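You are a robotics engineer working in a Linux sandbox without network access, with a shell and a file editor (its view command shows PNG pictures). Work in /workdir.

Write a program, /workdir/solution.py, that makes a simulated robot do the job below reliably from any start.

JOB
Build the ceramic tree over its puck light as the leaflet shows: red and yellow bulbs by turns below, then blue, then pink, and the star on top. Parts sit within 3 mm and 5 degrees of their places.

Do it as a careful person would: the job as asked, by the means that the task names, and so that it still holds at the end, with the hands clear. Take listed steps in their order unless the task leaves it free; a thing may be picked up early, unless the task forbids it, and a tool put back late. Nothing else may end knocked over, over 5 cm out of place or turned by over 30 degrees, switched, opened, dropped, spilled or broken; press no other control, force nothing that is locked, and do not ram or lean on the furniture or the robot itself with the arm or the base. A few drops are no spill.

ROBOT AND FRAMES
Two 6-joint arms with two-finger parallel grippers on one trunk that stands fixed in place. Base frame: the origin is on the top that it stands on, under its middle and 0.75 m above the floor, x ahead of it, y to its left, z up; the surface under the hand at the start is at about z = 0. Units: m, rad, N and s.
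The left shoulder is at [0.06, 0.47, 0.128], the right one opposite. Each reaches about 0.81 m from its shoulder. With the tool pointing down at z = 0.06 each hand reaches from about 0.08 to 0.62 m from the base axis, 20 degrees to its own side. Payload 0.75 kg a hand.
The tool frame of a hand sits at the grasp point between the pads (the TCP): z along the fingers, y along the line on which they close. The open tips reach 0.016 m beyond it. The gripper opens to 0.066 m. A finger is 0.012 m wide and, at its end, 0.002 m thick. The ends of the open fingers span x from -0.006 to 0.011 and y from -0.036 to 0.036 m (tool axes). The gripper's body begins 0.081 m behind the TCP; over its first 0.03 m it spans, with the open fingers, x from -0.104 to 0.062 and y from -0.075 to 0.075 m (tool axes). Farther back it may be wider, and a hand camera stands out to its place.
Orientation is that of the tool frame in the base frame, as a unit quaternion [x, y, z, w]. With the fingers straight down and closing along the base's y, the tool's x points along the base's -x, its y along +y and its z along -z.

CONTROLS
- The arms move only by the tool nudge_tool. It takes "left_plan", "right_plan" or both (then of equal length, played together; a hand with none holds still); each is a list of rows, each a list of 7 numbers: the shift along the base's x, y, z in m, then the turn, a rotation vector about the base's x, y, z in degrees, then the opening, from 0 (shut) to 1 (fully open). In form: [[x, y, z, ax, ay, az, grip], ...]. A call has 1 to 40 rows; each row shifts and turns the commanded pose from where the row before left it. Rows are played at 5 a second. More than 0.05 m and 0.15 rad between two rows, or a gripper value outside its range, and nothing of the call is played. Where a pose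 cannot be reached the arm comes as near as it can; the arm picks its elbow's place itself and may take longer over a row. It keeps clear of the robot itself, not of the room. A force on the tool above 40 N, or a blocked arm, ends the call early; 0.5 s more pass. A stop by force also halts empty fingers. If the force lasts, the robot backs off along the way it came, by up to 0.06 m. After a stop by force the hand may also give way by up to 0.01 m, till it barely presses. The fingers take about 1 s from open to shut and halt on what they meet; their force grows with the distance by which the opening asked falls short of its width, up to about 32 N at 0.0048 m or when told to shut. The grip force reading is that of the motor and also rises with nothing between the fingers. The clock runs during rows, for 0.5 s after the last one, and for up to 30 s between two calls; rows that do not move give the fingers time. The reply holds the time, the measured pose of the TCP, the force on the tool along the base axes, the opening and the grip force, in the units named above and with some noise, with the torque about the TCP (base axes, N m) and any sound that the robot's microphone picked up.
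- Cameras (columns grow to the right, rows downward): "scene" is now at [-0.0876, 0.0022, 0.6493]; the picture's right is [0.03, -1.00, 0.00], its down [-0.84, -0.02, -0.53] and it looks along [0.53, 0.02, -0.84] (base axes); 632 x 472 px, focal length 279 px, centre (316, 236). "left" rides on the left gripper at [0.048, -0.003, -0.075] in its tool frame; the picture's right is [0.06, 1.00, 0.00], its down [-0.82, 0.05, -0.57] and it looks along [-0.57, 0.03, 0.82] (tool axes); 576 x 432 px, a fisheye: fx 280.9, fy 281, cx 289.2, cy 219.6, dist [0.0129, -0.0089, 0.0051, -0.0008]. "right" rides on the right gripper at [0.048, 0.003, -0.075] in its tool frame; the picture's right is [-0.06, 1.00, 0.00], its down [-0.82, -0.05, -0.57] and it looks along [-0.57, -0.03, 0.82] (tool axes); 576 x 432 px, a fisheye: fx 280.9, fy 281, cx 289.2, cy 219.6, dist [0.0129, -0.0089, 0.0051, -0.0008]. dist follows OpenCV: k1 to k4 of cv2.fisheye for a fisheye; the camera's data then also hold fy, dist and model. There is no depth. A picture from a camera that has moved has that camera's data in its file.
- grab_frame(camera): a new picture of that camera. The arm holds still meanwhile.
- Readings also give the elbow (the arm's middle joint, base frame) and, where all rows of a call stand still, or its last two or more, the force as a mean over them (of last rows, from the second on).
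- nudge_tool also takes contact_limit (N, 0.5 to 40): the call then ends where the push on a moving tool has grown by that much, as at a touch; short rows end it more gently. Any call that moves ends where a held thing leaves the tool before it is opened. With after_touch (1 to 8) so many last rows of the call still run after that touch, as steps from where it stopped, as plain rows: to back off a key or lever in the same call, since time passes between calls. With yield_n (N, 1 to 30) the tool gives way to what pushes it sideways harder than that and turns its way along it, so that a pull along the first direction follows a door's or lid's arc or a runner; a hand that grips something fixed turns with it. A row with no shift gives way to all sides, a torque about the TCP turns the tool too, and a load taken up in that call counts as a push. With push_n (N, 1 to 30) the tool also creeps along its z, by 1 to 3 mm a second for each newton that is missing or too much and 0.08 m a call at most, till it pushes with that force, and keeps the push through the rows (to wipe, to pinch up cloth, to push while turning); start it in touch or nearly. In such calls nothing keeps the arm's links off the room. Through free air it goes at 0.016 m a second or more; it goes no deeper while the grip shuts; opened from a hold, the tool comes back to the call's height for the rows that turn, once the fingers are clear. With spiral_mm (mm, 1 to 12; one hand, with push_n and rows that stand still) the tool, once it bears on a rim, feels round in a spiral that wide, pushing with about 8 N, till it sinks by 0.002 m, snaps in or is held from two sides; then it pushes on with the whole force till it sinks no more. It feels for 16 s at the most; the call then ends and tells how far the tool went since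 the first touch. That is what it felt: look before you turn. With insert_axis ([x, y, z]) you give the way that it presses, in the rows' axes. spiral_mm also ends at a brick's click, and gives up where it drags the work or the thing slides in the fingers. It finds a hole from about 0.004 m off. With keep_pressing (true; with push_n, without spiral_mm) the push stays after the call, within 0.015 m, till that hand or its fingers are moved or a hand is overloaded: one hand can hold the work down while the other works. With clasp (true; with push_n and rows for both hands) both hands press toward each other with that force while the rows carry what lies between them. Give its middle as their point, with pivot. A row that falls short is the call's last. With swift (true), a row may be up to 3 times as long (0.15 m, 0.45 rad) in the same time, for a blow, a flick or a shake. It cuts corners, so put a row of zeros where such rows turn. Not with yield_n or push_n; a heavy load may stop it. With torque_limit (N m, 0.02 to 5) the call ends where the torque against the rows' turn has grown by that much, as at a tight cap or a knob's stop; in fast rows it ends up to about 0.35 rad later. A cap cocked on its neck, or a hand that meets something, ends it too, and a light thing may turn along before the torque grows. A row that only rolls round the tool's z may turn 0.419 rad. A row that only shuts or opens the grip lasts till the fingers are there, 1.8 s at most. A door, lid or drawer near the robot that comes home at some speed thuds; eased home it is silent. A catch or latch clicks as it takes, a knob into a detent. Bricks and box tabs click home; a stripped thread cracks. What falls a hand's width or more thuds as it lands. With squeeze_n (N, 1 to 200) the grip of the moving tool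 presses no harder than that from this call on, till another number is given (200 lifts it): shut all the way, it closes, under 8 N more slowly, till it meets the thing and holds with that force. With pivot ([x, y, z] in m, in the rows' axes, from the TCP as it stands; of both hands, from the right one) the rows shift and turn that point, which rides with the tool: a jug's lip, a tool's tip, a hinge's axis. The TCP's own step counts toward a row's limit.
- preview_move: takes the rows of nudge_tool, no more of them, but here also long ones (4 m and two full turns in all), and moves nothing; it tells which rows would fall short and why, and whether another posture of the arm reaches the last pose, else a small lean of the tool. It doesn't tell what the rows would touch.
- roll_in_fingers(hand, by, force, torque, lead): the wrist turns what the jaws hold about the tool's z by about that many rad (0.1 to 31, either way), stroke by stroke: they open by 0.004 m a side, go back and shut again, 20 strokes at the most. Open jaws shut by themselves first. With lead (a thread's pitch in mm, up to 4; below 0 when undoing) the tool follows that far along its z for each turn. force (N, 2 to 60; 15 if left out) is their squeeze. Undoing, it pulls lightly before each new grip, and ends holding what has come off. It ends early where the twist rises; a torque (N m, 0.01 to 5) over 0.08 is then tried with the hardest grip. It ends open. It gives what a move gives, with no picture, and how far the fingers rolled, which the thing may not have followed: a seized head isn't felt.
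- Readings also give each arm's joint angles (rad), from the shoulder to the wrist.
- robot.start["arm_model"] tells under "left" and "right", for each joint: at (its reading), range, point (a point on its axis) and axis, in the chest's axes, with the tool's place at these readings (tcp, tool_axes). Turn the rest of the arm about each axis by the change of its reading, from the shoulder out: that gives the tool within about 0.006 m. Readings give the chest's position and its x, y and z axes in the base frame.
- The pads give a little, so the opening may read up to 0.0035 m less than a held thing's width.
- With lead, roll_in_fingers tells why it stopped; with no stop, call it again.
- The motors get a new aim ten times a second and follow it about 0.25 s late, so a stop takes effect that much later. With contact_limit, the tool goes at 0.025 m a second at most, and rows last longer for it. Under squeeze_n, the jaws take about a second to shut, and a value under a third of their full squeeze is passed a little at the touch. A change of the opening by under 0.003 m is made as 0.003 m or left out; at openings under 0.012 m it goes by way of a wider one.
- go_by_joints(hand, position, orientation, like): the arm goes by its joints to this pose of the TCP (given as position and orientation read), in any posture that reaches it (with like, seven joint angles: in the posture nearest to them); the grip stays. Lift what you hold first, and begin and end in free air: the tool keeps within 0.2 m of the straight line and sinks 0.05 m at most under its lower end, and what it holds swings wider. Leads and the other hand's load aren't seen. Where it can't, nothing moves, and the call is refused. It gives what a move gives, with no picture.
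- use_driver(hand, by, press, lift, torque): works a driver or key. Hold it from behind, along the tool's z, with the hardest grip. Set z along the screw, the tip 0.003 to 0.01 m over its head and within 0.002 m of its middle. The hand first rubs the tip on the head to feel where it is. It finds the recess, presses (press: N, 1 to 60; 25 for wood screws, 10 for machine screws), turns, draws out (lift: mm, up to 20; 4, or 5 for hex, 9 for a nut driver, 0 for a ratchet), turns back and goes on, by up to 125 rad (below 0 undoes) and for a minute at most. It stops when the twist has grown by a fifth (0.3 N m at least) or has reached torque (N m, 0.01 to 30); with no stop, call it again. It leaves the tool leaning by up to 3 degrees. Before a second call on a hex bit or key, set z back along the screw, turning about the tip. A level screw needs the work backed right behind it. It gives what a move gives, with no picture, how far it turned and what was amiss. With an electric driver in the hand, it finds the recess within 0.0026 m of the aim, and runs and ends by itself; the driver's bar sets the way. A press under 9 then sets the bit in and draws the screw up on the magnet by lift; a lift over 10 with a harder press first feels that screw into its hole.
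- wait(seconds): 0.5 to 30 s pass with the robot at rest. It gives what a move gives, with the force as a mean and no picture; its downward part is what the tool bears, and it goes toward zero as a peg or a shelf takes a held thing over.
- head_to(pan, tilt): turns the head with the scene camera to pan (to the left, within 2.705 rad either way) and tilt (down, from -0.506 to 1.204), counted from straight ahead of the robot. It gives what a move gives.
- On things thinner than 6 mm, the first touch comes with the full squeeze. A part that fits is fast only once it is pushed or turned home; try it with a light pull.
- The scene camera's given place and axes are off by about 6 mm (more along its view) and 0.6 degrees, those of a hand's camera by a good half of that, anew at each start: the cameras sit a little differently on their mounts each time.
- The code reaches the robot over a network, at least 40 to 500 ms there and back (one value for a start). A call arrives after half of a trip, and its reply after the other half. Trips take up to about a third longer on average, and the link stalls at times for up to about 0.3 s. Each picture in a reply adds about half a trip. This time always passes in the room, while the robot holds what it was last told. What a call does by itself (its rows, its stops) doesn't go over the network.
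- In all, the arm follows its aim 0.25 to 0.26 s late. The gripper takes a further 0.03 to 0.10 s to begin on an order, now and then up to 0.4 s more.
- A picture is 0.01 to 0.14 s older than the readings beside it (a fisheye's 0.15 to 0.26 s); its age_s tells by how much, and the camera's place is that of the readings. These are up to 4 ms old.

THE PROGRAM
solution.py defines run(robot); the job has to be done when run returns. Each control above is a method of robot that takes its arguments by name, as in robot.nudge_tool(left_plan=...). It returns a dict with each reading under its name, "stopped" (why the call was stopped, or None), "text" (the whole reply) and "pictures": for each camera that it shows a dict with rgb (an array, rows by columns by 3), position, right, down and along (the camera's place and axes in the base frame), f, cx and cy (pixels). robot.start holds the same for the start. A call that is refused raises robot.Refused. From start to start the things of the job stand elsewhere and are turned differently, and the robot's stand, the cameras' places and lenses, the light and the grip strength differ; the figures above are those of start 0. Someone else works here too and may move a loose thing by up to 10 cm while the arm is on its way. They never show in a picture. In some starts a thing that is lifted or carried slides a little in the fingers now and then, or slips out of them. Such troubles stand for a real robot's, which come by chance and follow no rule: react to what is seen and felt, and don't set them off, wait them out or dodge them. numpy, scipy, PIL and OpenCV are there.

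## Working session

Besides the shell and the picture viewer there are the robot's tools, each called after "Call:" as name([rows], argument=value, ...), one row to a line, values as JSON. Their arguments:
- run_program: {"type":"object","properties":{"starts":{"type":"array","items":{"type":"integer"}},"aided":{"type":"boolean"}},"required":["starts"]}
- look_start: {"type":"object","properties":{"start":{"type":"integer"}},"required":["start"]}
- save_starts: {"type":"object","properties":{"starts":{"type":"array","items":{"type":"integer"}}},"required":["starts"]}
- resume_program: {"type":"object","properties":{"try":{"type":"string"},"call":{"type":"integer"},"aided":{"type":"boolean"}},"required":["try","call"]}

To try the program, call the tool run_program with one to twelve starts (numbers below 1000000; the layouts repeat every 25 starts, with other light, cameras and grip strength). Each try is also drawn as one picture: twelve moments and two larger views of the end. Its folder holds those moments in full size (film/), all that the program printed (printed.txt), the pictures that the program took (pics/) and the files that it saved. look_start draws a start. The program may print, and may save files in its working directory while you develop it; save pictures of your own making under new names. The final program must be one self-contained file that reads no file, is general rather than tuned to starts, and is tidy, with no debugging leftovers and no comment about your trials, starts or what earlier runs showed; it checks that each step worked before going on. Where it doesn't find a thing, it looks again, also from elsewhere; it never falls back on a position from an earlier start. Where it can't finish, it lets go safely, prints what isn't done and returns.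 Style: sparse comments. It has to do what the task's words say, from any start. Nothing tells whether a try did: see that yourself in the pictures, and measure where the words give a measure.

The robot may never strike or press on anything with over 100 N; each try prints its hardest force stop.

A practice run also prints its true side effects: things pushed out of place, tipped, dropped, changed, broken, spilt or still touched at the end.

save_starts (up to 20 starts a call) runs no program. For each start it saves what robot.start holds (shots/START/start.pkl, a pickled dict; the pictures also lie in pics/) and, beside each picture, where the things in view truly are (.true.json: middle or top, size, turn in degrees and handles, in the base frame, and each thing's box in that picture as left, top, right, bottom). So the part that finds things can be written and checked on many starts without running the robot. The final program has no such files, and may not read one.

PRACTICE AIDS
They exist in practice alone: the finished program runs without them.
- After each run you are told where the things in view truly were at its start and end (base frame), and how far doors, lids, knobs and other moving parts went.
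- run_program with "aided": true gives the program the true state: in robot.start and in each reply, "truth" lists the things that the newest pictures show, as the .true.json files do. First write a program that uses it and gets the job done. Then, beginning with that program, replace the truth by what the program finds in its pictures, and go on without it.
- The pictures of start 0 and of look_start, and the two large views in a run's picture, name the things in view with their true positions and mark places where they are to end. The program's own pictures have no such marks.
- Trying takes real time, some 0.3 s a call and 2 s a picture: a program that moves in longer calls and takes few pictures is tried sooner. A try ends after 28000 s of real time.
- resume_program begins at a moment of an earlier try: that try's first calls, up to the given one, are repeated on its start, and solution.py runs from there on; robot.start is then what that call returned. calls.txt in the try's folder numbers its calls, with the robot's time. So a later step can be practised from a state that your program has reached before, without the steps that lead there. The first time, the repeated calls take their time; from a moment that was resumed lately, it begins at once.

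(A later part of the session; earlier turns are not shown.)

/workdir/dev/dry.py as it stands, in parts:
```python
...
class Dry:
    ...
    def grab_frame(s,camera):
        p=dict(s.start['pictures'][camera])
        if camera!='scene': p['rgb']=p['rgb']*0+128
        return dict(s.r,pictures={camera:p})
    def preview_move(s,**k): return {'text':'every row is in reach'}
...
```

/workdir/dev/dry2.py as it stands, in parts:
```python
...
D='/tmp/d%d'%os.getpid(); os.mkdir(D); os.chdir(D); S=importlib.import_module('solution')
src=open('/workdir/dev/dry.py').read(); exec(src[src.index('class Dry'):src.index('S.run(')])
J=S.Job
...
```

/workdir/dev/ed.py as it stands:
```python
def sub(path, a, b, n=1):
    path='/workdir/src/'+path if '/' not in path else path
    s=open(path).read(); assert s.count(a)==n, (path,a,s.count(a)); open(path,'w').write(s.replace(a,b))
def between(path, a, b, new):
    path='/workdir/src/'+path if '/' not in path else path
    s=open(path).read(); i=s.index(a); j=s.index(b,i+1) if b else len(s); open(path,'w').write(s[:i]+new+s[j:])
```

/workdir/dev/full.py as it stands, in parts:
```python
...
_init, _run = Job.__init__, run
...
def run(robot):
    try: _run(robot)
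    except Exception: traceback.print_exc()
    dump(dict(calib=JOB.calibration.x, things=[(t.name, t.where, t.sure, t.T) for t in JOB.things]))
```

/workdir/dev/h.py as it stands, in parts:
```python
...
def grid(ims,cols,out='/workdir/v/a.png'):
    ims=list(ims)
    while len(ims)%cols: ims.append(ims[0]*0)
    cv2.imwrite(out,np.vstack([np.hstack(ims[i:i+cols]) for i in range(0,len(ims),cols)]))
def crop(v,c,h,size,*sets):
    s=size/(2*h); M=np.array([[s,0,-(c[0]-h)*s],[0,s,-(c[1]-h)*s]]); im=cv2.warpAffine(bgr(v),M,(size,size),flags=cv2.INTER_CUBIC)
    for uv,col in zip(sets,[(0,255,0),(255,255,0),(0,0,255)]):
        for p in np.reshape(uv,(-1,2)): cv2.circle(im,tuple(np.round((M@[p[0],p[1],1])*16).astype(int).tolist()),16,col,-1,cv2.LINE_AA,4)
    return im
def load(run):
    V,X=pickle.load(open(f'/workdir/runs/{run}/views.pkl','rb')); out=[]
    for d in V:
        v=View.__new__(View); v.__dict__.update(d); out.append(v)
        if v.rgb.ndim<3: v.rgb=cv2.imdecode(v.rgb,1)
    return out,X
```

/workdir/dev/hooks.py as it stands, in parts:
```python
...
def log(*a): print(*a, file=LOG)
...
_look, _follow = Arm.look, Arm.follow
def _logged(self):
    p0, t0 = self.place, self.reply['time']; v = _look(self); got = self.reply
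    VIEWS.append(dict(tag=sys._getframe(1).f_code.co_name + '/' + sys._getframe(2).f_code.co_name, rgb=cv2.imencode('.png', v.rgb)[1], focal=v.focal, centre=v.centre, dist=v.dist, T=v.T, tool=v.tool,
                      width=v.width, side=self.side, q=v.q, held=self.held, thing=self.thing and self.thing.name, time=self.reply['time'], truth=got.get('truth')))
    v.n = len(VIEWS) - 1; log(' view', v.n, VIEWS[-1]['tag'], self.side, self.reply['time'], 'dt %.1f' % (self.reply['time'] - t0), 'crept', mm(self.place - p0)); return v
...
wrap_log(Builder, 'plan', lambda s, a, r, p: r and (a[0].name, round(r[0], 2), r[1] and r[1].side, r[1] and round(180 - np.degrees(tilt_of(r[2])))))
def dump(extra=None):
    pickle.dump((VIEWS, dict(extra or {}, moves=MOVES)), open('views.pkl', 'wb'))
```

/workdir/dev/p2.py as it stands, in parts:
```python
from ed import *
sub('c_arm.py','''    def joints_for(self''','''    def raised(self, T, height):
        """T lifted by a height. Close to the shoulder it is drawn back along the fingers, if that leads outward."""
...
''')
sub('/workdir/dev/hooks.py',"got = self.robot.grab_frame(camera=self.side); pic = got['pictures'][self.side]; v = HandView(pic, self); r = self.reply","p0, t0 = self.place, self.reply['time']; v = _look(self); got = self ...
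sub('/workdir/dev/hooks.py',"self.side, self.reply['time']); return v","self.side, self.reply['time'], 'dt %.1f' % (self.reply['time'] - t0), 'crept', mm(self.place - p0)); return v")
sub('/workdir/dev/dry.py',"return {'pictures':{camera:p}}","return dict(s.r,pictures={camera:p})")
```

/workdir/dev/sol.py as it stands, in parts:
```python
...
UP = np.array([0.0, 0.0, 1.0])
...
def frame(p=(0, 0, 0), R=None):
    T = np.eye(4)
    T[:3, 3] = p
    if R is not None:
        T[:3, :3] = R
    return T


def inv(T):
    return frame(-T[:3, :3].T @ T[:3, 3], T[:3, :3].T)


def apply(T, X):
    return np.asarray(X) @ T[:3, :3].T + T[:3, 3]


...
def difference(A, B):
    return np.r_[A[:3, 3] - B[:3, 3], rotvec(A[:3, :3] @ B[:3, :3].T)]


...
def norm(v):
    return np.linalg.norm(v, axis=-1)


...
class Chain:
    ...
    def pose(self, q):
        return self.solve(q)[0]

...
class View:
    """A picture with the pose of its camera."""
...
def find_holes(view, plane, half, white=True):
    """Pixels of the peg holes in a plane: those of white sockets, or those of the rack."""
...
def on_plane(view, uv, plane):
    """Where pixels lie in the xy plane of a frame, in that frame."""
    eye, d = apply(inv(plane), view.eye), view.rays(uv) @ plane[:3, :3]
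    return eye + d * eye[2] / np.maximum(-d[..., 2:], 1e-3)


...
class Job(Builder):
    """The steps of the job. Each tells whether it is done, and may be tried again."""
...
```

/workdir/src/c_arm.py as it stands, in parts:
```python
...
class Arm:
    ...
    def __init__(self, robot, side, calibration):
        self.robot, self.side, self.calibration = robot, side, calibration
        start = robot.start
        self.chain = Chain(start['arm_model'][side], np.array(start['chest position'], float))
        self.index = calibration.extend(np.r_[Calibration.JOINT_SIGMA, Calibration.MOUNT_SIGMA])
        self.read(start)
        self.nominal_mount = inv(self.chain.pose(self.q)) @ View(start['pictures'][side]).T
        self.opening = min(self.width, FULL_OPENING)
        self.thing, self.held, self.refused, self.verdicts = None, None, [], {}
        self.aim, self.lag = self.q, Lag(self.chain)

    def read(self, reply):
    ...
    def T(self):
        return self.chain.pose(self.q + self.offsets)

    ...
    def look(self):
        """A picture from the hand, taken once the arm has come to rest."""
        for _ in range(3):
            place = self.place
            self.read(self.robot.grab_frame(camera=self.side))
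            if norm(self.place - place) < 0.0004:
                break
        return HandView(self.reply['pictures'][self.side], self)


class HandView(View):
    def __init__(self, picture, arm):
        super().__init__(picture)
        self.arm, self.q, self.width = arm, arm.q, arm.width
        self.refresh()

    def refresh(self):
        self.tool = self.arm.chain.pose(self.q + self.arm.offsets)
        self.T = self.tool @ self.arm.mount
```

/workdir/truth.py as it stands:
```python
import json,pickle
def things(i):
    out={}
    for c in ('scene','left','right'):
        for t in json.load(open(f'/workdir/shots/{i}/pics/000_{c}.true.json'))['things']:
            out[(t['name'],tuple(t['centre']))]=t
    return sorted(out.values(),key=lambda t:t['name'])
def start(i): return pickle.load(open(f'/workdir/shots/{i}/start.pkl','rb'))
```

```bash
cd /workdir/dev && cat > p3.py <<'EOF'
from ed import *
between('c_arm.py','''        for _ in range(3):
            place = self.place''','class HandView','''        for _ in range(3):
            picture = self.robot.grab_frame(camera=self.side)['pictures'][self.side]
            if norm(apply(View(picture).T, self.tcp_in_camera) - self.reply[self.side + '_position']) < 0.0005:
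                break
            self.read(self.robot.wait(seconds=0.5))
        return HandView(picture, self)


''')
sub('c_arm.py','''        self.nominal_mount = inv(self.chain.pose(self.q)) @ View(start['pictures'][side]).T
''','''        camera = View(start['pictures'][side]).T
        self.nominal_mount = inv(self.chain.pose(self.q)) @ camera
        self.tcp_in_camera = apply(inv(camera), start[side + '_position'])
''')
sub('/workdir/dev/hooks.py',"v = _look(self); got = self.reply","v = _look(self); got = GOT[0]")
sub('/workdir/dev/hooks.py',"def dump(","""GOT = [{}]
class Spy:
    def __init__(s, r): s.r = r
    def __getattr__(s, k): return getattr(s.r, k)
    def grab_frame(s, **k): GOT[0] = s.r.grab_frame(**k); return GOT[0]
def dump(""")
sub('/workdir/dev/full.py',"""    try: _run(robot)
    except Exception: traceback.print_exc()""","""    try: _run(Spy(robot))
    except Exception: print(traceback.format_exc()[-600:])""")
sub('/workdir/dev/dry.py',"return dict(s.r,pictures={camera:p})","""return {'pictures':{camera:p}}
    def wait(s,seconds): return dict(s.r)""")
EOF
python3 p3.py; cd ..; cat > dev/short.py <<'EOF'
_steps = Job.steps
Job.steps = lambda s: _steps(s)[:5]
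EOF
./mk.sh dev/full.py dev/short.py && cd dev && python3 dry2.py 22
```

```text
== start 22
The tree is built.
costly 
sim 57 s, cpu 1 s, views 12
```

Call:
run_program(starts=[5], aided=true)

```text
start 5: the program ran to its end; ended at 111 s after 83 calls; force stops 0; side effects: none; picture: runs/024_start5/film.png
truly, at the start (base frame, m): puck light middle [0.204, -0.033, 0.018], turned -6.0 degrees; large tree tier middle [0.217, 0.191, 0.038], turned 156.0 degrees; red peg bulb middle [0.273, -0.327, 0.026], turned -90.0 degrees; yellow peg bulb middle [0.315, -0.369, 0.026], turned -90.0 degrees; red peg bulb middle [0.271, -0.151, 0.019], turned 105.0 degrees; yellow peg bulb middle [0.357, -0.285, 0.026], turned -90.0 degrees; red peg bulb middle [0.315, -0.243, 0.026], turned -90.0 degrees; yellow peg bulb middle [0.357, -0.201, 0.026], turned -90.0 degrees; medium tree tier middle [0.42, 0.179, 0.034], turned -75.0 degrees; blue peg bulb middle [0.108, -0.255, 0.019], turned -153.0 degrees; blue peg bulb middle [0.315, -0.327, 0.026], turned -90.0 degrees; blue peg bulb middle [0.464, -0.267, 0.019], turned 61.0 degrees; blue peg bulb middle [0.315, -0.201, 0.026], turned -90.0 degrees; blue peg bulb middle [0.197, -0.42, 0.019], turned -35.0 degrees; small tree tier middle [0.481, -0.37, 0.034], turned 111.0 degrees; pink peg bulb middle [0.357, -0.243, 0.026], turned -90.0 degrees
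truly, at the end (base frame, m): puck light middle [0.204, -0.033, 0.018], turned -6.0 degrees; large tree tier middle [0.217, 0.191, 0.038], turned 156.0 degrees; red peg bulb middle [0.273, -0.327, 0.026], turned -90.0 degrees; yellow peg bulb middle [0.315, -0.369, 0.026], turned -90.0 degrees; red peg bulb middle [0.271, -0.151, 0.019], turned 105.0 degrees; yellow peg bulb middle [0.357, -0.285, 0.026], turned -90.0 degrees; red peg bulb middle [0.315, -0.243, 0.026], turned -90.0 degrees; yellow peg bulb middle [0.357, -0.201, 0.026], turned -90.0 degrees; medium tree tier middle [0.42, 0.179, 0.034], turned -75.0 degrees; blue peg bulb middle [0.108, -0.255, 0.019], turned -153.0 degrees; blue peg bulb middle [0.315, -0.327, 0.026], turned -90.0 degrees; blue peg bulb middle [0.464, -0.267, 0.019], turned 61.0 degrees; blue peg bulb middle [0.315, -0.201, 0.026], turned -90.0 degrees; blue peg bulb middle [0.197, -0.42, 0.019], turned -35.0 degrees; small tree tier middle [0.481, -0.37, 0.034], turned 111.0 degrees; pink peg bulb middle [0.357, -0.243, 0.026], turned -90.0 degrees
The tree is built.
```

```bash
cd /workdir && grep " view" runs/024_start5/log.txt; grep -c wait runs/024_start5/calls.txt
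```

```text
 view 0 look_at/study left 15.4 dt 5.0 crept [ 0.2 -0.7  0.9]
 view 1 look_at/study left 24.1 dt 5.2 crept [-0.1  0.1 -0.3]
 view 2 look_at/study left 34.3 dt 5.0 crept [0.2 0.  0.3]
 view 3 look_at/study left 43.6 dt 5.0 crept [-0.6  0.4 -0.8]
 view 4 look_at/study left 52.8 dt 5.2 crept [-0.1 -0.5  0.3]
 view 5 look_at/study left 60.9 dt 5.1 crept [ 0.  -0.5  2.2]
 view 6 look_at/study right 68.4 dt 0.0 crept [0. 0. 0.]
 view 7 look_at/study right 77.2 dt 5.2 crept [-0.  -0.2  0.4]
 view 8 look_at/study right 87.4 dt 5.0 crept [0.2 0.  0.6]
 view 9 look_at/study right 90.8 dt 0.0 crept [0. 0. 0.]
 view 10 look_at/study right 98.1 dt 3.3 crept [0.2 0.9 0.4]
 view 11 look_at/study right 106.6 dt 5.0 crept [-0.3 -0.4 -0.2]
29
```

```bash
cd /workdir/dev && cat > t52.py <<'EOF'
from h import *
import glob,json
np.set_printoptions(precision=1)
F=sorted(glob.glob(f'/workdir/runs/024_start5/pics/*.json')); F=[f for f in F if 'scene' not in f and 'true' not in f and '/000' not in f]
last=None
for f in F:
    j=json.load(open(f)); j['rgb']=None; T=View(j).T
    if last is not None and norm(T[:3,3]-last[:3,3])<0.01: d=difference(T,last); print(f[-14:-5],d[:3]*1000,d[3:]*1000,j['age_s'])
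    else: print('--')
    last=T
EOF
python3 t52.py; sed -n 1,24p ../runs/024_start5/calls.txt; grep move ../runs/024_start5/log.txt | head -12
```

```text
--
/009_left [ 0.  -0.2  0.3] [-0.9 -0.7 -0.2] 0.185
/011_left [-0.1 -0.4  0.3] [-0.6 -0.6  0. ] 0.188
--
/017_left [-0.1  0.1 -0.1] [ 0.1 -0.1 -0.3] 0.202
/019_left [-0.1  0.1 -0.1] [ 0.  -0.1 -0.3] 0.198
--
/026_left [0.  0.  0.1] [-0.2 -0.   0.1] 0.195
/028_left [0.1 0.1 0.1] [-0.2 -0.   0.2] 0.195
--
/038_left [-0.2  0.1 -0.3] [ 0.5  0.2 -0.3] 0.187
/040_left [-0.1  0.2 -0.2] [ 0.3  0.1 -0.2] 0.194
--
/048_left [ 0.  -0.2  0.1] [-0.5 -0.4 -0.1] 0.2
/050_left [ 0.  -0.1  0. ] [-0.3 -0.3 -0.2] 0.18
--
/056_left [ 0.1 -0.1  0.8] [-1.3 -1.5  0.4] 0.198
/059_left [ 0.  -0.2  0.6] [-1.2 -0.4 -0. ] 0.191
--
--
069_right [-0.1 -0.1  0.1] [ 0.  -0.1 -0.1] 0.189
071_right [ 0.  -0.1  0.1] [-0.  -0.1 -0.1] 0.179
--
078_right [0.  0.1 0.2] [ 0.1 -0.6  0.1] 0.183
080_right [0.  0.  0.2] [ 0.  -0.5  0. ] 0.193
--
--
089_right [0.1 0.3 0.3] [ 0.6 -0.4  0.2] 0.182
091_right [0.  0.2 0.2] [ 0.5 -0.3  0.2] 0.185
--
096_right [-0.1 -0.2 -0.1] [-0.1  0.2 -0.3] 0.182
098_right [-0.1 -0.2  0. ] [ 0.1  0.1 -0.3] 0.196
1 3.5 s nudge_tool
2 6.0 s nudge_tool
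3 6.3 s grab_frame
4 10.4 s nudge_tool
5 10.6 s grab_frame
6 12.0 s wait
7 12.2 s grab_frame
8 13.7 s wait
9 14.0 s grab_frame
10 15.4 s wait
11 18.9 s nudge_tool
12 19.3 s grab_frame
13 20.6 s wait
14 20.9 s grab_frame
15 22.4 s wait
16 22.6 s grab_frame
17 24.1 s wait
18 29.3 s nudge_tool
19 29.6 s grab_frame
20 31.0 s wait
21 31.2 s grab_frame
22 32.6 s wait
23 32.9 s grab_frame
24 34.3 s wait
   move travel l [339.4 451.9 303.8] err [-0.6  0.7  3.8 -1.1 -0.4 -0.1] w 66.1 F [-0.7 -0.3 -1.8] 3.5  
   move travel r [ 342.7 -451.1  296.4] err [ 2.7  0.1 -3.6  0.6  0.3 -0.1] w 66.1 F [-0.4 -0.2 -2.4] 6.0  
   move travel l [221.  179.  168.8] err [ 1.1 -0.  -0.6  0.4  0.3 -0.1] w 66.1 F [-0.4  1.4 -0.4] 10.4  
  sight ('large tier', True, array([219.1, 196.3,  -0. ,  -0. ,   0. ,   6.1]), 'moved', array([ 5. ,  6.8, -0. , -0. ,  0. ,  6.1]))
   move travel l [208.2 194.3 171.1] err [ 0.4 -0.   1.6 -0.1 -0.2 -0.1] w 66.1 F [ 0.5 -0.8  0.2] 18.9  
  sight ('large tier', True, array([218.4, 195.3,   0. ,   0. ,  -0. ,   6.6]), 'moved', array([-0.7, -1.1,  0. ,  0. , -0. ,  0.5]))
   move travel l [225.6 203.7 171.1] err [-0.1 -0.4  1.7 -0.3  0.2  0.2] w 66.1 F [ 1.1 -0.3 -0.1] 29.3  
  sight ('large tier', True, array([218.9, 197.7,   0. ,   0. ,  -0. ,   6.6]), 'moved', array([ 0.5,  2.4,  0. ,  0. , -0. ,  0. ]))
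   move travel l [190.2 246.  159.6] err [-0.  -0.8  2.3 -0.4  0.   0. ] w 66.1 F [ 0.9 -0.8  1.3] 38.6  
  sight ('large tier', True, array([219.6, 196.7,   0. ,   0. ,  -0. ,   6.9]), 'moved', array([ 0.7, -1. , -0. , -0. , -0. ,  0.3]))
   move travel l [354.4 -47.3 130.3] err [-0.6  1.4  7.2 -0.2 -0.3 -0.4] w 66.1 F [-3.2  6.7 -2. ] 47.6  
  sight ('base', True, array([366.1, -42.7,   0. ,   0. ,   0. ,   0. ]), 'moved', array([10.9,  6.3,  0. ,  0. ,  0. ,  0. ]))
```

```bash
cd /workdir/dev && cat > p4.py <<'EOF'
from ed import *
between('c_arm.py','''        """A picture from the hand, taken''','class HandView','''        """A picture from the hand. An arm that is stretched far takes a while to come to rest."""
        for _ in range(4 if self.q[2] < 0.85 else 0):
            place = self.place
            self.read(self.robot.wait(seconds=0.5))
            if norm(self.place - place) < 0.0008:
                break
        return HandView(self.robot.grab_frame(camera=self.side)['pictures'][self.side], self)


''')
sub('c_arm.py','''        camera = View(start['pictures'][side]).T
        self.nominal_mount = inv(self.chain.pose(self.q)) @ camera
        self.tcp_in_camera = apply(inv(camera), start[side + '_position'])
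''','''        self.nominal_mount = inv(self.chain.pose(self.q)) @ View(start['pictures'][side]).T
''')
EOF
python3 p4.py; cd ..; ./mk.sh dev/full.py && cd dev && python3 dry2.py 5
```

```text
== start 5
The tree is built.
costly pin:7.05/10
sim 672 s, cpu 24 s, views 95
```

Call:
run_program(starts=[22,21,6,4,12,13,14,7], aided=true)

```text
start 22: the program ran to its end; ended at 817 s after 615 calls; force stops 0; side effects: none; picture: runs/025_start22/film.png
truly, at the start (base frame, m): puck light middle [0.169, 0.089, 0.018], turned 126.0 degrees; large tree tier middle [0.221, 0.244, 0.038], turned 79.0 degrees; red peg bulb middle [0.069, -0.276, 0.019], turned 5.0 degrees; yellow peg bulb middle [0.265, -0.369, 0.026], turned -90.0 degrees; red peg bulb middle [0.133, -0.065, 0.019], turned -10.0 degrees; yellow peg bulb middle [0.412, -0.179, 0.019], turned 50.0 degrees; red peg bulb middle [0.265, -0.243, 0.026], turned -90.0 degrees; yellow peg bulb middle [0.375, -0.145, 0.019], turned 4.0 degrees; medium tree tier middle [0.427, 0.142, 0.034], turned -84.0 degrees; blue peg bulb middle [0.105, -0.172, 0.019], turned -93.0 degrees; blue peg bulb middle [0.265, -0.327, 0.026], turned -90.0 degrees; blue peg bulb middle [0.442, -0.311, 0.019], turned 112.0 degrees; blue peg bulb middle [0.199, -0.064, 0.019], turned 149.0 degrees; blue peg bulb middle [0.112, -0.365, 0.019], turned -71.0 degrees; small tree tier middle [0.457, -0.064, 0.034], turned 162.0 degrees; pink peg bulb middle [0.36, -0.285, 0.019], turned 139.0 degrees
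truly, at the end (base frame, m): large tree tier middle [0.31, -0.05, 0.074], turned 87.0 degrees; red peg bulb middle [0.273, 0.021, 0.059], turned 35.0 degrees; yellow peg bulb middle [0.231, -0.046, 0.059], turned -98.0 degrees; red peg bulb middle [0.267, -0.117, 0.059], turned -39.0 degrees; yellow peg bulb middle [0.347, -0.12, 0.059], turned 133.0 degrees; red peg bulb middle [0.389, -0.053, 0.059], turned 31.0 degrees; yellow peg bulb middle [0.353, 0.017, 0.059], turned -40.0 degrees; medium tree tier middle [0.315, -0.053, 0.126], turned -119.0 degrees; blue peg bulb middle [0.286, 0.0, 0.115], turned -66.0 degrees; blue peg bulb middle [0.254, -0.058, 0.115], turned -135.0 degrees; blue peg bulb middle [0.299, -0.107, 0.115], turned 174.0 degrees; blue peg bulb middle [0.351, -0.013, 0.115], turned 143.0 degrees; blue peg bulb middle [0.36, -0.079, 0.115], turned -170.0 degrees; small tree tier middle [0.306, -0.056, 0.174], turned 146.0 degrees; pink peg bulb middle [0.346, -0.053, 0.163], turned -85.0 degrees; pink peg bulb middle [0.289, -0.081, 0.163], turned -79.0 degrees
turned large tier -1.7 361.1
turned medium tier -2.2 563.1
The tree is built.

start 21: the program ran to its end; ended at 947 s after 629 calls; force stops 0; side effects: none; picture: runs/025_start21/film.png
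truly, at the start (base frame, m): puck light middle [0.124, -0.014, 0.018], turned 13.0 degrees; large tree tier middle [0.403, 0.295, 0.038], turned 163.0 degrees; red peg bulb middle [0.223, -0.327, 0.026], turned -90.0 degrees; yellow peg bulb middle [0.333, -0.419, 0.019], turned 46.0 degrees; red peg bulb middle [0.223, -0.201, 0.026], turned -90.0 degrees; yellow peg bulb middle [0.344, -0.281, 0.006], turned -89.0 degrees; red peg bulb middle [0.265, -0.243, 0.026], turned -90.0 degrees; yellow peg bulb middle [0.295, -0.15, 0.006], turned -179.0 degrees; medium tree tier middle [0.401, 0.103, 0.034], turned -88.0 degrees; blue peg bulb middle [0.103, -0.162, 0.019], turned 153.0 degrees; blue peg bulb middle [0.265, -0.327, 0.026], turned -90.0 degrees; blue peg bulb middle [0.394, -0.263, 0.019], turned 132.0 degrees; blue peg bulb middle [0.264, -0.148, 0.006], turned -178.0 degrees; blue peg bulb middle [0.102, -0.35, 0.019], turned -31.0 degrees; small tree tier middle [0.455, -0.149, 0.034], turned -109.0 degrees; pink peg bulb middle [0.361, -0.183, 0.019], turned -15.0 degrees
truly, at the end (base frame, m): large tree tier middle [0.31, -0.05, 0.074], turned 149.0 degrees; red peg bulb middle [0.269, -0.117, 0.059], turned -63.0 degrees; yellow peg bulb middle [0.352, 0.019, 0.059], turned 167.0 degrees; red peg bulb middle [0.39, -0.051, 0.059], turned -149.0 degrees; yellow peg bulb middle [0.348, -0.119, 0.059], turned 77.0 degrees; red peg bulb middle [0.272, 0.02, 0.059], turned -24.0 degrees; yellow peg bulb middle [0.231, -0.048, 0.059], turned 110.0 degrees; medium tree tier middle [0.316, -0.052, 0.126], turned -116.0 degrees; blue peg bulb middle [0.284, 0.0, 0.115], turned 18.0 degrees; blue peg bulb middle [0.256, -0.06, 0.115], turned -131.0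 degrees; blue peg bulb middle [0.35, -0.009, 0.115], turned 143.0 degrees; blue peg bulb middle [0.362, -0.074, 0.115], turned -71.0 degrees; blue peg bulb middle [0.304, -0.105, 0.115], turned -22.0 degrees; small tree tier middle [0.318, -0.05, 0.174], turned -91.0 degrees; pink peg bulb middle [0.294, -0.018, 0.163], turned -111.0 degrees; pink peg bulb middle [0.347, -0.051, 0.163], turned -179.0 degrees
clear_site 97.4 Trouble: the puck light has been moved.
miss blue bulb 696.0
turned medium tier -2.8 698.8
turned medium tier 3.5 726.5
redo fit_bulbs 729.9
The tree is built.

start 6: the program ran to its end; ended at 878 s after 550 calls; force stops 0; side effects: none; picture: runs/025_start6/film.png
truly, at the start (base frame, m): puck light middle [0.147, -0.118, 0.018], turned -170.0 degrees; large tree tier middle [0.245, 0.144, 0.038], turned 0.0 degrees; red peg bulb middle [0.223, -0.327, 0.026], turned -90.0 degrees; yellow peg bulb middle [0.289, -0.45, 0.019], turned -158.0 degrees; red peg bulb middle [0.286, -0.144, 0.019], turned -130.0 degrees; yellow peg bulb middle [0.426, -0.292, 0.019], turned -140.0 degrees; red peg bulb middle [0.265, -0.243, 0.026], turned -90.0 degrees; yellow peg bulb middle [0.357, -0.167, 0.019], turned 173.0 degrees; medium tree tier middle [0.418, 0.113, 0.034], turned -73.0 degrees; blue peg bulb middle [0.142, -0.261, 0.019], turned -27.0 degrees; blue peg bulb middle [0.265, -0.327, 0.026], turned -90.0 degrees; blue peg bulb middle [0.307, -0.327, 0.026], turned -90.0 degrees; blue peg bulb middle [0.265, -0.201, 0.026], turned -90.0 degrees; blue peg bulb middle [0.223, -0.369, 0.026], turned -90.0 degrees; small tree tier middle [0.448, -0.166, 0.034], turned -47.0 degrees; pink peg bulb middle [0.357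, -0.263, 0.006], turned 88.0 degrees
truly, at the end (base frame, m): large tree tier middle [0.311, -0.05, 0.074], turned -32.0 degrees; red peg bulb middle [0.268, -0.117, 0.059], turned -66.0 degrees; yellow peg bulb middle [0.347, -0.12, 0.059], turned -56.0 degrees; red peg bulb middle [0.274, 0.02, 0.059], turned 112.0 degrees; yellow peg bulb middle [0.232, -0.046, 0.059], turned -149.0 degrees; red peg bulb middle [0.39, -0.053, 0.059], turned 29.0 degrees; yellow peg bulb middle [0.354, 0.018, 0.059], turned -177.0 degrees; medium tree tier middle [0.316, -0.051, 0.126], turned -117.0 degrees; blue peg bulb middle [0.285, 0.002, 0.115], turned 17.0 degrees; blue peg bulb middle [0.255, -0.058, 0.115], turned -135.0 degrees; blue peg bulb middle [0.361, -0.075, 0.115], turned -27.0 degrees; blue peg bulb middle [0.351, -0.009, 0.115], turned -98.0 degrees; blue peg bulb middle [0.302, -0.105, 0.115], turned -46.0 degrees; small tree tier middle [0.307, -0.043, 0.174], turned 28.0 degrees; pink peg bulb middle [0.291, -0.08, 0.163], turned 151.0 degrees; pink peg bulb middle [0.347, -0.051, 0.163], turned 40.0 degrees
fit_puck 89.4 Trouble: the puck light is not where it was.
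fit_tier 159.2 Trouble: the left arm was stopped: stopped in row 5 (left hand): the held thing left the tool; the commanded pose is now the measured one.
fit_tier 175.5 Trouble: the left arm was stopped: stopped in row 5 (left hand): the held thing left the tool; the commanded pose is now the measured one.
The tree is built.

start 4: the program ran to its end; ended at 818 s after 583 calls; force stops 0; side effects: none; picture: runs/025_start4/film.png
truly, at the start (base frame, m): puck light middle [0.084, -0.027, 0.018], turned 31.0 degrees; large tree tier middle [0.28, 0.343, 0.038], turned 113.0 degrees; red peg bulb middle [0.079, -0.262, 0.019], turned -88.0 degrees; yellow peg bulb middle [0.265, -0.369, 0.026], turned -90.0 degrees; red peg bulb middle [0.183, -0.077, 0.019], turned 153.0 degrees; yellow peg bulb middle [0.401, -0.284, 0.019], turned -124.0 degrees; red peg bulb middle [0.265, -0.243, 0.026], turned -90.0 degrees; yellow peg bulb middle [0.333, -0.141, 0.019], turned -59.0 degrees; medium tree tier middle [0.301, 0.132, 0.034], turned -64.0 degrees; blue peg bulb middle [0.079, -0.127, 0.019], turned 176.0 degrees; blue peg bulb middle [0.265, -0.327, 0.026], turned -90.0 degrees; blue peg bulb middle [0.47, -0.26, 0.019], turned 146.0 degrees; blue peg bulb middle [0.239, -0.163, 0.019], turned -106.0 degrees; blue peg bulb middle [0.17, -0.387, 0.006], turned -51.0 degrees; small tree tier middle [0.438, -0.11, 0.034], turned -77.0 degrees; pink peg bulb middle [0.307, -0.243, 0.026], turned -90.0 degrees
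truly, at the end (base frame, m): large tree tier middle [0.309, -0.049, 0.074], turned 92.0 degrees; red peg bulb middle [0.271, -0.119, 0.059], turned -109.0 degrees; yellow peg bulb middle [0.23, -0.052, 0.059], turned -76.0 degrees; red peg bulb middle [0.388, -0.047, 0.059], turned 73.0 degrees; yellow peg bulb middle [0.351, -0.117, 0.059], turned -17.0 degrees; red peg bulb middle [0.267, 0.019, 0.059], turned -13.0 degrees; medium tree tier middle [0.313, -0.044, 0.126], turned -40.0 degrees; blue peg bulb middle [0.305, -0.105, 0.115], turned 172.0 degrees; blue peg bulb middle [0.254, -0.062, 0.115], turned -116.0 degrees; blue peg bulb middle [0.279, 0.0, 0.115], turned -104.0 degrees; blue peg bulb middle [0.346, -0.005, 0.115], turned -145.0 degrees; blue peg bulb middle [0.361, -0.07, 0.115], turned -27.0 degrees; small tree tier middle [0.438, -0.11, 0.034], turned -77.0 degrees; pink peg bulb middle [0.307, -0.242, 0.026], turned -90.0 degrees; pink peg bulb middle [0.224, -0.284, 0.026], turned -90.0 degrees; pink peg bulb middle [0.266, -0.284, 0.026], turned -90.0 degrees
turned large tier 1.6 336.3
redo fit_bulb 469.4
turned large tier -27.8 654.1
redo fit_bulbs 689.4
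Gave up: a red bulb was not found. Not done: bulbs of the medium tier, small tier, bulbs of the small tier, star.

start 12: the program ran to its end; ended at 914 s after 597 calls; force stops 0; side effects: none; picture: runs/025_start12/film.png
truly, at the start (base frame, m): puck light middle [0.219, 0.108, 0.018], turned -25.0 degrees; large tree tier middle [0.188, 0.29, 0.038], turned -80.0 degrees; red peg bulb middle [0.061, -0.189, 0.019], turned -97.0 degrees; yellow peg bulb middle [0.344, -0.45, 0.019], turned -46.0 degrees; red peg bulb middle [0.164, -0.105, 0.019], turned -150.0 degrees; yellow peg bulb middle [0.307, -0.285, 0.026], turned -90.0 degrees; red peg bulb middle [0.265, -0.243, 0.026], turned -90.0 degrees; yellow peg bulb middle [0.214, -0.081, 0.019], turned -88.0 degrees; medium tree tier middle [0.423, 0.11, 0.034], turned -75.0 degrees; blue peg bulb middle [0.16, -0.272, 0.019], turned -136.0 degrees; blue peg bulb middle [0.265, -0.327, 0.026], turned -90.0 degrees; blue peg bulb middle [0.387, -0.256, 0.019], turned 100.0 degrees; blue peg bulb middle [0.265, -0.201, 0.026], turned -90.0 degrees; blue peg bulb middle [0.223, -0.414, 0.019], turned -107.0 degrees; small tree tier middle [0.17, -0.007, 0.034], turned 75.0 degrees; pink peg bulb middle [0.307, -0.243, 0.026], turned -90.0 degrees
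truly, at the end (base frame, m): large tree tier middle [0.311, -0.051, 0.074], turned -94.0 degrees; red peg bulb middle [0.267, -0.117, 0.059], turned -128.0 degrees; yellow peg bulb middle [0.346, -0.121, 0.059], turned 52.0 degrees; red peg bulb middle [0.275, 0.02, 0.059], turned -106.0 degrees; yellow peg bulb middle [0.232, -0.045, 0.059], turned -142.0 degrees; red peg bulb middle [0.39, -0.056, 0.059], turned -138.0 degrees; yellow peg bulb middle [0.355, 0.016, 0.059], turned -62.0 degrees; medium tree tier middle [0.316, -0.053, 0.126], turned -118.0 degrees; blue peg bulb middle [0.361, -0.076, 0.115], turned -75.0 degrees; blue peg bulb middle [0.256, -0.058, 0.115], turned -132.0 degrees; blue peg bulb middle [0.286, 0.001, 0.115], turned -2.0 degrees; blue peg bulb middle [0.352, -0.011, 0.115], turned -84.0 degrees; blue peg bulb middle [0.302, -0.106, 0.115], turned -82.0 degrees; small tree tier middle [0.308, -0.043, 0.174], turned 24.0 degrees; pink peg bulb middle [0.296, -0.016, 0.163], turned 153.0 degrees; pink peg bulb middle [0.29, -0.079, 0.163], turned 68.0 degrees
turned large tier -2.3 296.0
turned medium tier -2.2 486.6
turned medium tier 4.3 567.6
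turned medium tier -3.3 588.1
turned medium tier 3.1 621.7
redo fit_bulb 718.5
miss pink bulb 753.4
The tree is built.

start 13: the program ran to its end; ended at 873 s after 558 calls; force stops 0; side effects: none; picture: runs/025_start13/film.png
truly, at the start (base frame, m): puck light middle [0.208, -0.124, 0.018], turned 139.0 degrees; large tree tier middle [0.16, 0.166, 0.038], turned 165.0 degrees; red peg bulb middle [0.273, -0.327, 0.026], turned -90.0 degrees; yellow peg bulb middle [0.315, -0.369, 0.026], turned -90.0 degrees; red peg bulb middle [0.403, -0.156, 0.019], turned -93.0 degrees; yellow peg bulb middle [0.357, -0.285, 0.026], turned -90.0 degrees; red peg bulb middle [0.315, -0.243, 0.026], turned -90.0 degrees; yellow peg bulb middle [0.285, -0.157, 0.019], turned 118.0 degrees; medium tree tier middle [0.445, 0.098, 0.034], turned -99.0 degrees; blue peg bulb middle [0.138, -0.117, 0.019], turned -43.0 degrees; blue peg bulb middle [0.315, -0.327, 0.026], turned -90.0 degrees; blue peg bulb middle [0.475, -0.344, 0.019], turned -12.0 degrees; blue peg bulb middle [0.315, -0.201, 0.026], turned -90.0 degrees; blue peg bulb middle [0.22, -0.417, 0.019], turned 121.0 degrees; small tree tier middle [0.488, -0.143, 0.034], turned -75.0 degrees; pink peg bulb middle [0.426, -0.253, 0.006], turned 92.0 degrees
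truly, at the end (base frame, m): large tree tier middle [0.361, -0.049, 0.074], turned -157.0 degrees; red peg bulb middle [0.313, -0.112, 0.059], turned -68.0 degrees; yellow peg bulb middle [0.392, -0.122, 0.059], turned 24.0 degrees; red peg bulb middle [0.329, 0.024, 0.059], turned -71.0 degrees; yellow peg bulb middle [0.282, -0.039, 0.059], turned -140.0 degrees; red peg bulb middle [0.439, -0.059, 0.059], turned -156.0 degrees; yellow peg bulb middle [0.408, 0.014, 0.059], turned 106.0 degrees; medium tree tier middle [0.366, -0.051, 0.126], turned -122.0 degrees; blue peg bulb middle [0.341, 0.004, 0.115], turned -20.0 degrees; blue peg bulb middle [0.409, -0.079, 0.115], turned 6.0 degrees; blue peg bulb middle [0.305, -0.052, 0.115], turned -24.0 degrees; blue peg bulb middle [0.405, -0.011, 0.115], turned -102.0 degrees; blue peg bulb middle [0.348, -0.102, 0.115], turned -179.0 degrees; small tree tier middle [0.369, -0.048, 0.174], turned -94.0 degrees; pink peg bulb middle [0.341, -0.078, 0.163], turned 97.0 degrees; pink peg bulb middle [0.398, -0.05, 0.163], turned -119.0 degrees
turned small tier -3.8 787.3
turned small tier 4.0 818.0
redo fit_bulbs 821.4
The tree is built.

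start 14: the program ran to its end; ended at 869 s after 584 calls; force stops 0; side effects: none; picture: runs/025_start14/film.png
truly, at the start (base frame, m): puck light middle [0.126, 0.015, 0.018], turned 157.0 degrees; large tree tier middle [0.235, 0.26, 0.038], turned 103.0 degrees; red peg bulb middle [0.14, -0.296, 0.019], turned -3.0 degrees; yellow peg bulb middle [0.313, -0.447, 0.019], turned -68.0 degrees; red peg bulb middle [0.222, -0.14, 0.019], turned -157.0 degrees; yellow peg bulb middle [0.312, -0.298, 0.026], turned -90.0 degrees; red peg bulb middle [0.27, -0.256, 0.026], turned -90.0 degrees; yellow peg bulb middle [0.351, -0.209, 0.006], turned -103.0 degrees; medium tree tier middle [0.44, 0.086, 0.034], turned -75.0 degrees; blue peg bulb middle [0.137, -0.257, 0.019], turned -41.0 degrees; blue peg bulb middle [0.271, -0.34, 0.026], turned -90.0 degrees; blue peg bulb middle [0.313, -0.34, 0.026], turned -90.0 degrees; blue peg bulb middle [0.27, -0.214, 0.026], turned -90.0 degrees; blue peg bulb middle [0.186, -0.4, 0.019], turned -115.0 degrees; small tree tier middle [0.44, -0.204, 0.034], turned -75.0 degrees; pink peg bulb middle [0.351, -0.158, 0.019], turned -137.0 degrees
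truly, at the end (base frame, m): large tree tier middle [0.311, -0.05, 0.074], turned 90.0 degrees; red peg bulb middle [0.271, -0.118, 0.059], turned -10.0 degrees; yellow peg bulb middle [0.351, -0.118, 0.059], turned 49.0 degrees; red peg bulb middle [0.39, -0.049, 0.059], turned -39.0 degrees; yellow peg bulb middle [0.351, 0.019, 0.059], turned -26.0 degrees; red peg bulb middle [0.271, 0.019, 0.059], turned -24.0 degrees; yellow peg bulb middle [0.231, -0.05, 0.059], turned -70.0 degrees; medium tree tier middle [0.315, -0.053, 0.126], turned -116.0 degrees; blue peg bulb middle [0.284, -0.001, 0.115], turned 5.0 degrees; blue peg bulb middle [0.255, -0.06, 0.115], turned -133.0 degrees; blue peg bulb middle [0.361, -0.075, 0.115], turned -27.0 degrees; blue peg bulb middle [0.349, -0.01, 0.115], turned -82.0 degrees; blue peg bulb middle [0.302, -0.106, 0.115], turned -87.0 degrees; small tree tier middle [0.318, -0.051, 0.174], turned -91.0 degrees; pink peg bulb middle [0.293, -0.018, 0.163], turned -109.0 degrees; pink peg bulb middle [0.292, -0.082, 0.163], turned -79.0 degrees
redo fit_bulb 232.8
The tree is built.

start 7: the program ran to its end; ended at 878 s after 578 calls; force stops 0; side effects: none; picture: runs/025_start7/film.png
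truly, at the start (base frame, m): puck light middle [0.164, -0.099, 0.018], turned 7.0 degrees; large tree tier middle [0.181, 0.17, 0.038], turned -125.0 degrees; red peg bulb middle [0.155, -0.317, 0.019], turned 174.0 degrees; yellow peg bulb middle [0.265, -0.369, 0.026], turned -90.0 degrees; red peg bulb middle [0.093, -0.097, 0.019], turned 142.0 degrees; yellow peg bulb middle [0.426, -0.272, 0.019], turned 77.0 degrees; red peg bulb middle [0.265, -0.243, 0.026], turned -90.0 degrees; yellow peg bulb middle [0.336, -0.175, 0.006], turned 89.0 degrees; medium tree tier middle [0.405, 0.202, 0.034], turned 74.0 degrees; blue peg bulb middle [0.139, -0.209, 0.019], turned -94.0 degrees; blue peg bulb middle [0.265, -0.327, 0.026], turned -90.0 degrees; blue peg bulb middle [0.419, -0.334, 0.019], turned 137.0 degrees; blue peg bulb middle [0.265, -0.201, 0.026], turned -90.0 degrees; blue peg bulb middle [0.123, -0.362, 0.006], turned -4.0 degrees; small tree tier middle [0.455, -0.075, 0.034], turned -78.0 degrees; pink peg bulb middle [0.307, -0.243, 0.026], turned -90.0 degrees
truly, at the end (base frame, m): large tree tier middle [0.309, -0.05, 0.074], turned -91.0 degrees; red peg bulb middle [0.271, 0.019, 0.059], turned 59.0 degrees; yellow peg bulb middle [0.347, -0.12, 0.059], turned 29.0 degrees; red peg bulb middle [0.268, -0.118, 0.059], turned 114.0 degrees; yellow peg bulb middle [0.35, 0.018, 0.059], turned 109.0 degrees; red peg bulb middle [0.388, -0.051, 0.059], turned 46.0 degrees; yellow peg bulb middle [0.23, -0.049, 0.059], turned 140.0 degrees; medium tree tier middle [0.306, -0.045, 0.126], turned 29.0 degrees; blue peg bulb middle [0.281, 0.0, 0.115], turned 134.0 degrees; blue peg bulb middle [0.253, -0.061, 0.115], turned -132.0 degrees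; blue peg bulb middle [0.302, -0.105, 0.115], turned -159.0 degrees; blue peg bulb middle [0.347, -0.008, 0.115], turned -96.0 degrees; blue peg bulb middle [0.36, -0.073, 0.115], turned 141.0 degrees; small tree tier middle [0.316, -0.049, 0.174], turned -92.0 degrees; pink peg bulb middle [0.291, -0.016, 0.163], turned -24.0 degrees; pink peg bulb middle [0.29, -0.079, 0.163], turned -134.0 degrees
fit_bulb 296.2 Trouble: the yellow bulb is not where it was.
redo fit_bulb 487.1
The tree is built.
```

```bash
cd /workdir; grep -n "TURNED large tier -27" -B12 -A30 runs/025_start4/log.txt | cut -c1-170; cat dev/vv.py
```

```text
657-   fit blue bulb 0.69 [ 0.1 -0.1  0.   0.   0.   0. ]
658-  seated ('blue bulb', 0, True)
659-   fit blue bulb 0.75 [ 0.8 -0.   0.   0.   0.   0. ]
660-  seated ('blue bulb', 1, True)
661-   fit blue bulb 0.74 [-0.5  0.3 -0.   0.   0.   0. ]
662-  seated ('blue bulb', 4, True)
663-   fit blue bulb 0.81 [-0.1  0.6 -0.   0.   0.   0. ]
664-  seated ('blue bulb', 3, True)
665-   fit blue bulb 0.73 [-0.  1. -0.  0.  0.  0.]
666-  seated ('blue bulb', 2, True)
667-   move travel r [271.  -59.8 251.4] err [-1.5  0.5  0.3 -0.1  0.   0.2] w 65.9 F [ 0.7  1.5 -0.4] 654.1  
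668- view 81 look_at/fit_bulbs right 654.1 dt 0.0 crept [0. 0. 0.]
669:  TURNED large tier -27.8
670-   fit red bulb 0.0 [-1.9 -4.3 -0.   0.   0.   0. ]
671-  seated ('red bulb', 0, None)
672-  seated ('red bulb', 4, False)
673-   move travel r [385.1 -92.5 133.3] err [-1.1 -2.5  1.6 -0.2  0.2 -0.3] w 65.9 F [-2.  -3.3 -1.5] 658.1  
674- view 82 look_at/<genexpr> right 658.1 dt 0.0 crept [0. 0. 0.]
675-   fit red bulb 0.0 [-4.4 -0.8  0.   0.   0.   0. ]
676-  seated ('red bulb', 4, None)
677-   move travel r [ 384.9 -107.1  128.5] err [ 0.5  0.   0.2 -0.1 -0.1 -0.1] w 65.9 F [-2.2 -0.7 -0.3] 665.2  
678- view 83 look_at/<genexpr> right 665.2 dt 0.0 crept [0. 0. 0.]
679-   fit red bulb 0.0 [-0.7  2.2 -0.   0.   0.   0. ]
680-  seated ('red bulb', 4, None)
681-   move travel r [387.1 -88.2 134.1] err [ 1.   1.8  2.4  0.2 -0.2  0.3] w 65.9 F [-0.3  0.7  0.9] 672.2  
682- view 84 look_at/<genexpr> right 672.2 dt 0.0 crept [0. 0. 0.]
683-   fit red bulb 0.0 [-4.5 -0.8  0.   0.   0.   0. ]
684-  seated ('red bulb', 4, None)
685-   move travel r [383.8 -88.9 127.5] err [-3.9 -0.5 -4.1 -0.1  0.2  0. ] w 65.9 F [2.4 2.9 0.7] 680.4  
686- view 85 look_at/<genexpr> right 680.4 dt 0.0 crept [0. 0. 0.]
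687-   fit red bulb 0.0 [4.6 1.3 0.  0.  0.  0. ]
688-  seated ('red bulb', 4, None)
689-   move travel r [ 386.2 -103.8  133.4] err [-1.8  1.   4.9  0.2  0.1  0.5] w 65.9 F [0.  0.4 1.1] 689.4  
690- view 86 look_at/<genexpr> right 689.4 dt 0.0 crept [0. 0. 0.]
691-   fit red bulb 0.0 [-4.3  1.4  0.   0.   0.   0. ]
692-  seated ('red bulb', 4, None)
693-   fit red bulb 0.0 [0. 0. 0. 0. 0. 0.]
694-  seated ('red bulb', 2, None)
695-   fit yellow bulb 0.0 [-3.4 -4.1 -0.   0.   0.   0. ]
696-  seated ('yellow bulb', 3, None)
697-   fit yellow bulb 0.0 [-2.9 -4.4 -0.   0.   0.   0. ]
698-  seated ('yellow bulb', 5, None)
699-   fit yellow bulb 0.0 [-2.  -4.4 -0.   0.   0.   0. ]
import sys
from h import *
V,X=load(sys.argv[1]); ims=[]
for a in sys.argv[2:]:
    v=V[int(a)]; im=bgr(v); cv2.putText(im,a,(5,25),0,0.8,(0,0,255),2); ims.append(im)
grid(ims,min(3,len(ims)) if len(ims)!=4 else 2)
```

```bash
cd /workdir/dev && cat > t53.py <<'EOF'
from h import *
V,X=load('025_start4'); v=V[81]
T=[t[3] for t in X['things'] if t[0]=='large tier'][0]
plane=T@frame(0.0132*UP); uv=find_holes(v,plane,0.092); P=on_plane(v,uv,plane); print(norm(P)*1000,np.degrees(np.arctan2(P[:,1],P[:,0])))
grid([crop(v,(288,216),216,800,uv)]+[crop(v,p,25,800,uv) for p in uv[:1]],2)
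EOF
python3 t53.py
```

```text
[81.012] [-119.998]
```

View /workdir/v/a.png

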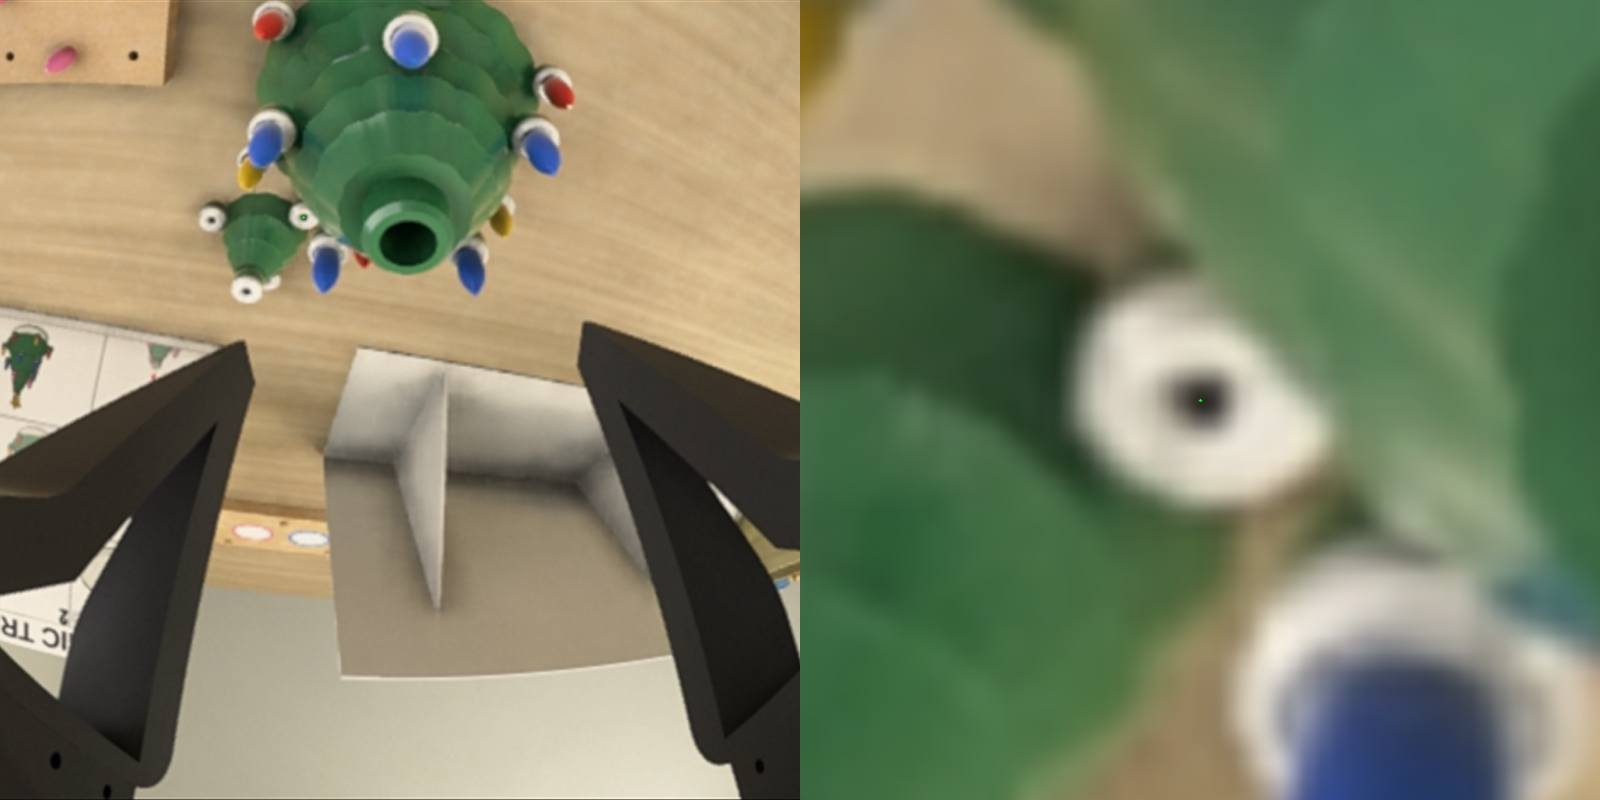

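```bash
cd /workdir/dev && cat > t54.py <<'EOF'
from h import *
import sys
for run in sys.argv[1:]:
    V,X=load(run); L=open(f'/workdir/runs/{run}/log.txt').read().split('\n'); n=0; ev={}
    for l in L:
        if l.startswith(' view'): n=int(l.split()[1])
        if 'TURNED' in l: ev.setdefault(n,[]).append(l.strip())
    last={}; print('==',run)
    for n,v in enumerate(V):
        ch=[]
        for t in v.truth or []:
            if 'tier' in t['name'] and t['centre'][2]>0.06 and v.thing is None or 'tier' in t['name'] and t['centre'][2]>0.06 and 'tier' not in v.thing:
                k=t['name'][:3]
                if k in last and abs(t['yaw']-last[k])>0.6: ch.append('%s %+.1f'%(k,t['yaw']-last[k]))
                if k not in last or ch: last[k]=t['yaw']
        if ch or n in ev: print(n,v.tag,'truth:',ch,'prog:',ev.get(n))
EOF
python3 t54.py 025_start12 025_start13 025_start21 025_start22
```

```text
== 025_start12
41 install/fit_ornament truth: ['lar -2.0'] prog: ['TURNED large tier -2.3']
63 install/fit_ornament truth: [] prog: ['TURNED medium tier -2.2']
71 look_at/<genexpr> truth: [] prog: ['TURNED medium tier 4.3']
73 aim/lower truth: [] prog: ['TURNED medium tier -3.3']
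76 aim/lower truth: [] prog: ['TURNED medium tier 3.1']
92 aim/lower truth: ['sma -1.0'] prog: None
93 install/fit_ornament truth: ['sma +1.0'] prog: None
96 install/fit_ornament truth: ['sma -1.0'] prog: None
99 install/fit_ornament truth: ['sma -1.0'] prog: None
== 025_start13
62 install/fit_ornament truth: ['med -1.0'] prog: None
65 install/fit_ornament truth: ['med +1.0'] prog: None
69 install/fit_ornament truth: ['med -1.0'] prog: None
72 install/fit_ornament truth: ['med +1.0'] prog: None
89 install/fit_ornament truth: ['med -1.0', 'sma -2.0'] prog: None
92 install/fit_ornament truth: ['sma +1.0'] prog: None
94 aim/lower truth: [] prog: ['TURNED small tier -3.8']
97 look_at/fit_bulbs truth: [] prog: ['TURNED small tier 4.0']
98 look_at/fit_bulbs truth: ['sma +4.0'] prog: None
== 025_start21
79 install/fit_ornament truth: ['med -1.0'] prog: None
82 aim/lower truth: ['med -2.0'] prog: ['TURNED medium tier -2.8']
85 look_at/fit_bulbs truth: [] prog: ['TURNED medium tier 3.5']
86 look_at/fit_bulbs truth: ['med +4.0'] prog: None
104 install/fit_ornament truth: ['med -1.0', 'sma +1.0'] prog: None
== 025_start22
43 install/fit_ornament truth: ['lar -1.0'] prog: None
49 install/fit_ornament truth: [] prog: ['TURNED large tier -1.7']
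52 install/fit_ornament truth: ['lar -1.0'] prog: None
69 install/fit_ornament truth: ['med -1.0'] prog: None
72 install/fit_ornament truth: ['med -1.0'] prog: ['TURNED medium tier -2.2']
75 install/fit_ornament truth: ['med -1.0'] prog: None
78 install/fit_ornament truth: ['med +1.0'] prog: None
94 install/fit_ornament truth: ['sma -1.0'] prog: None
```

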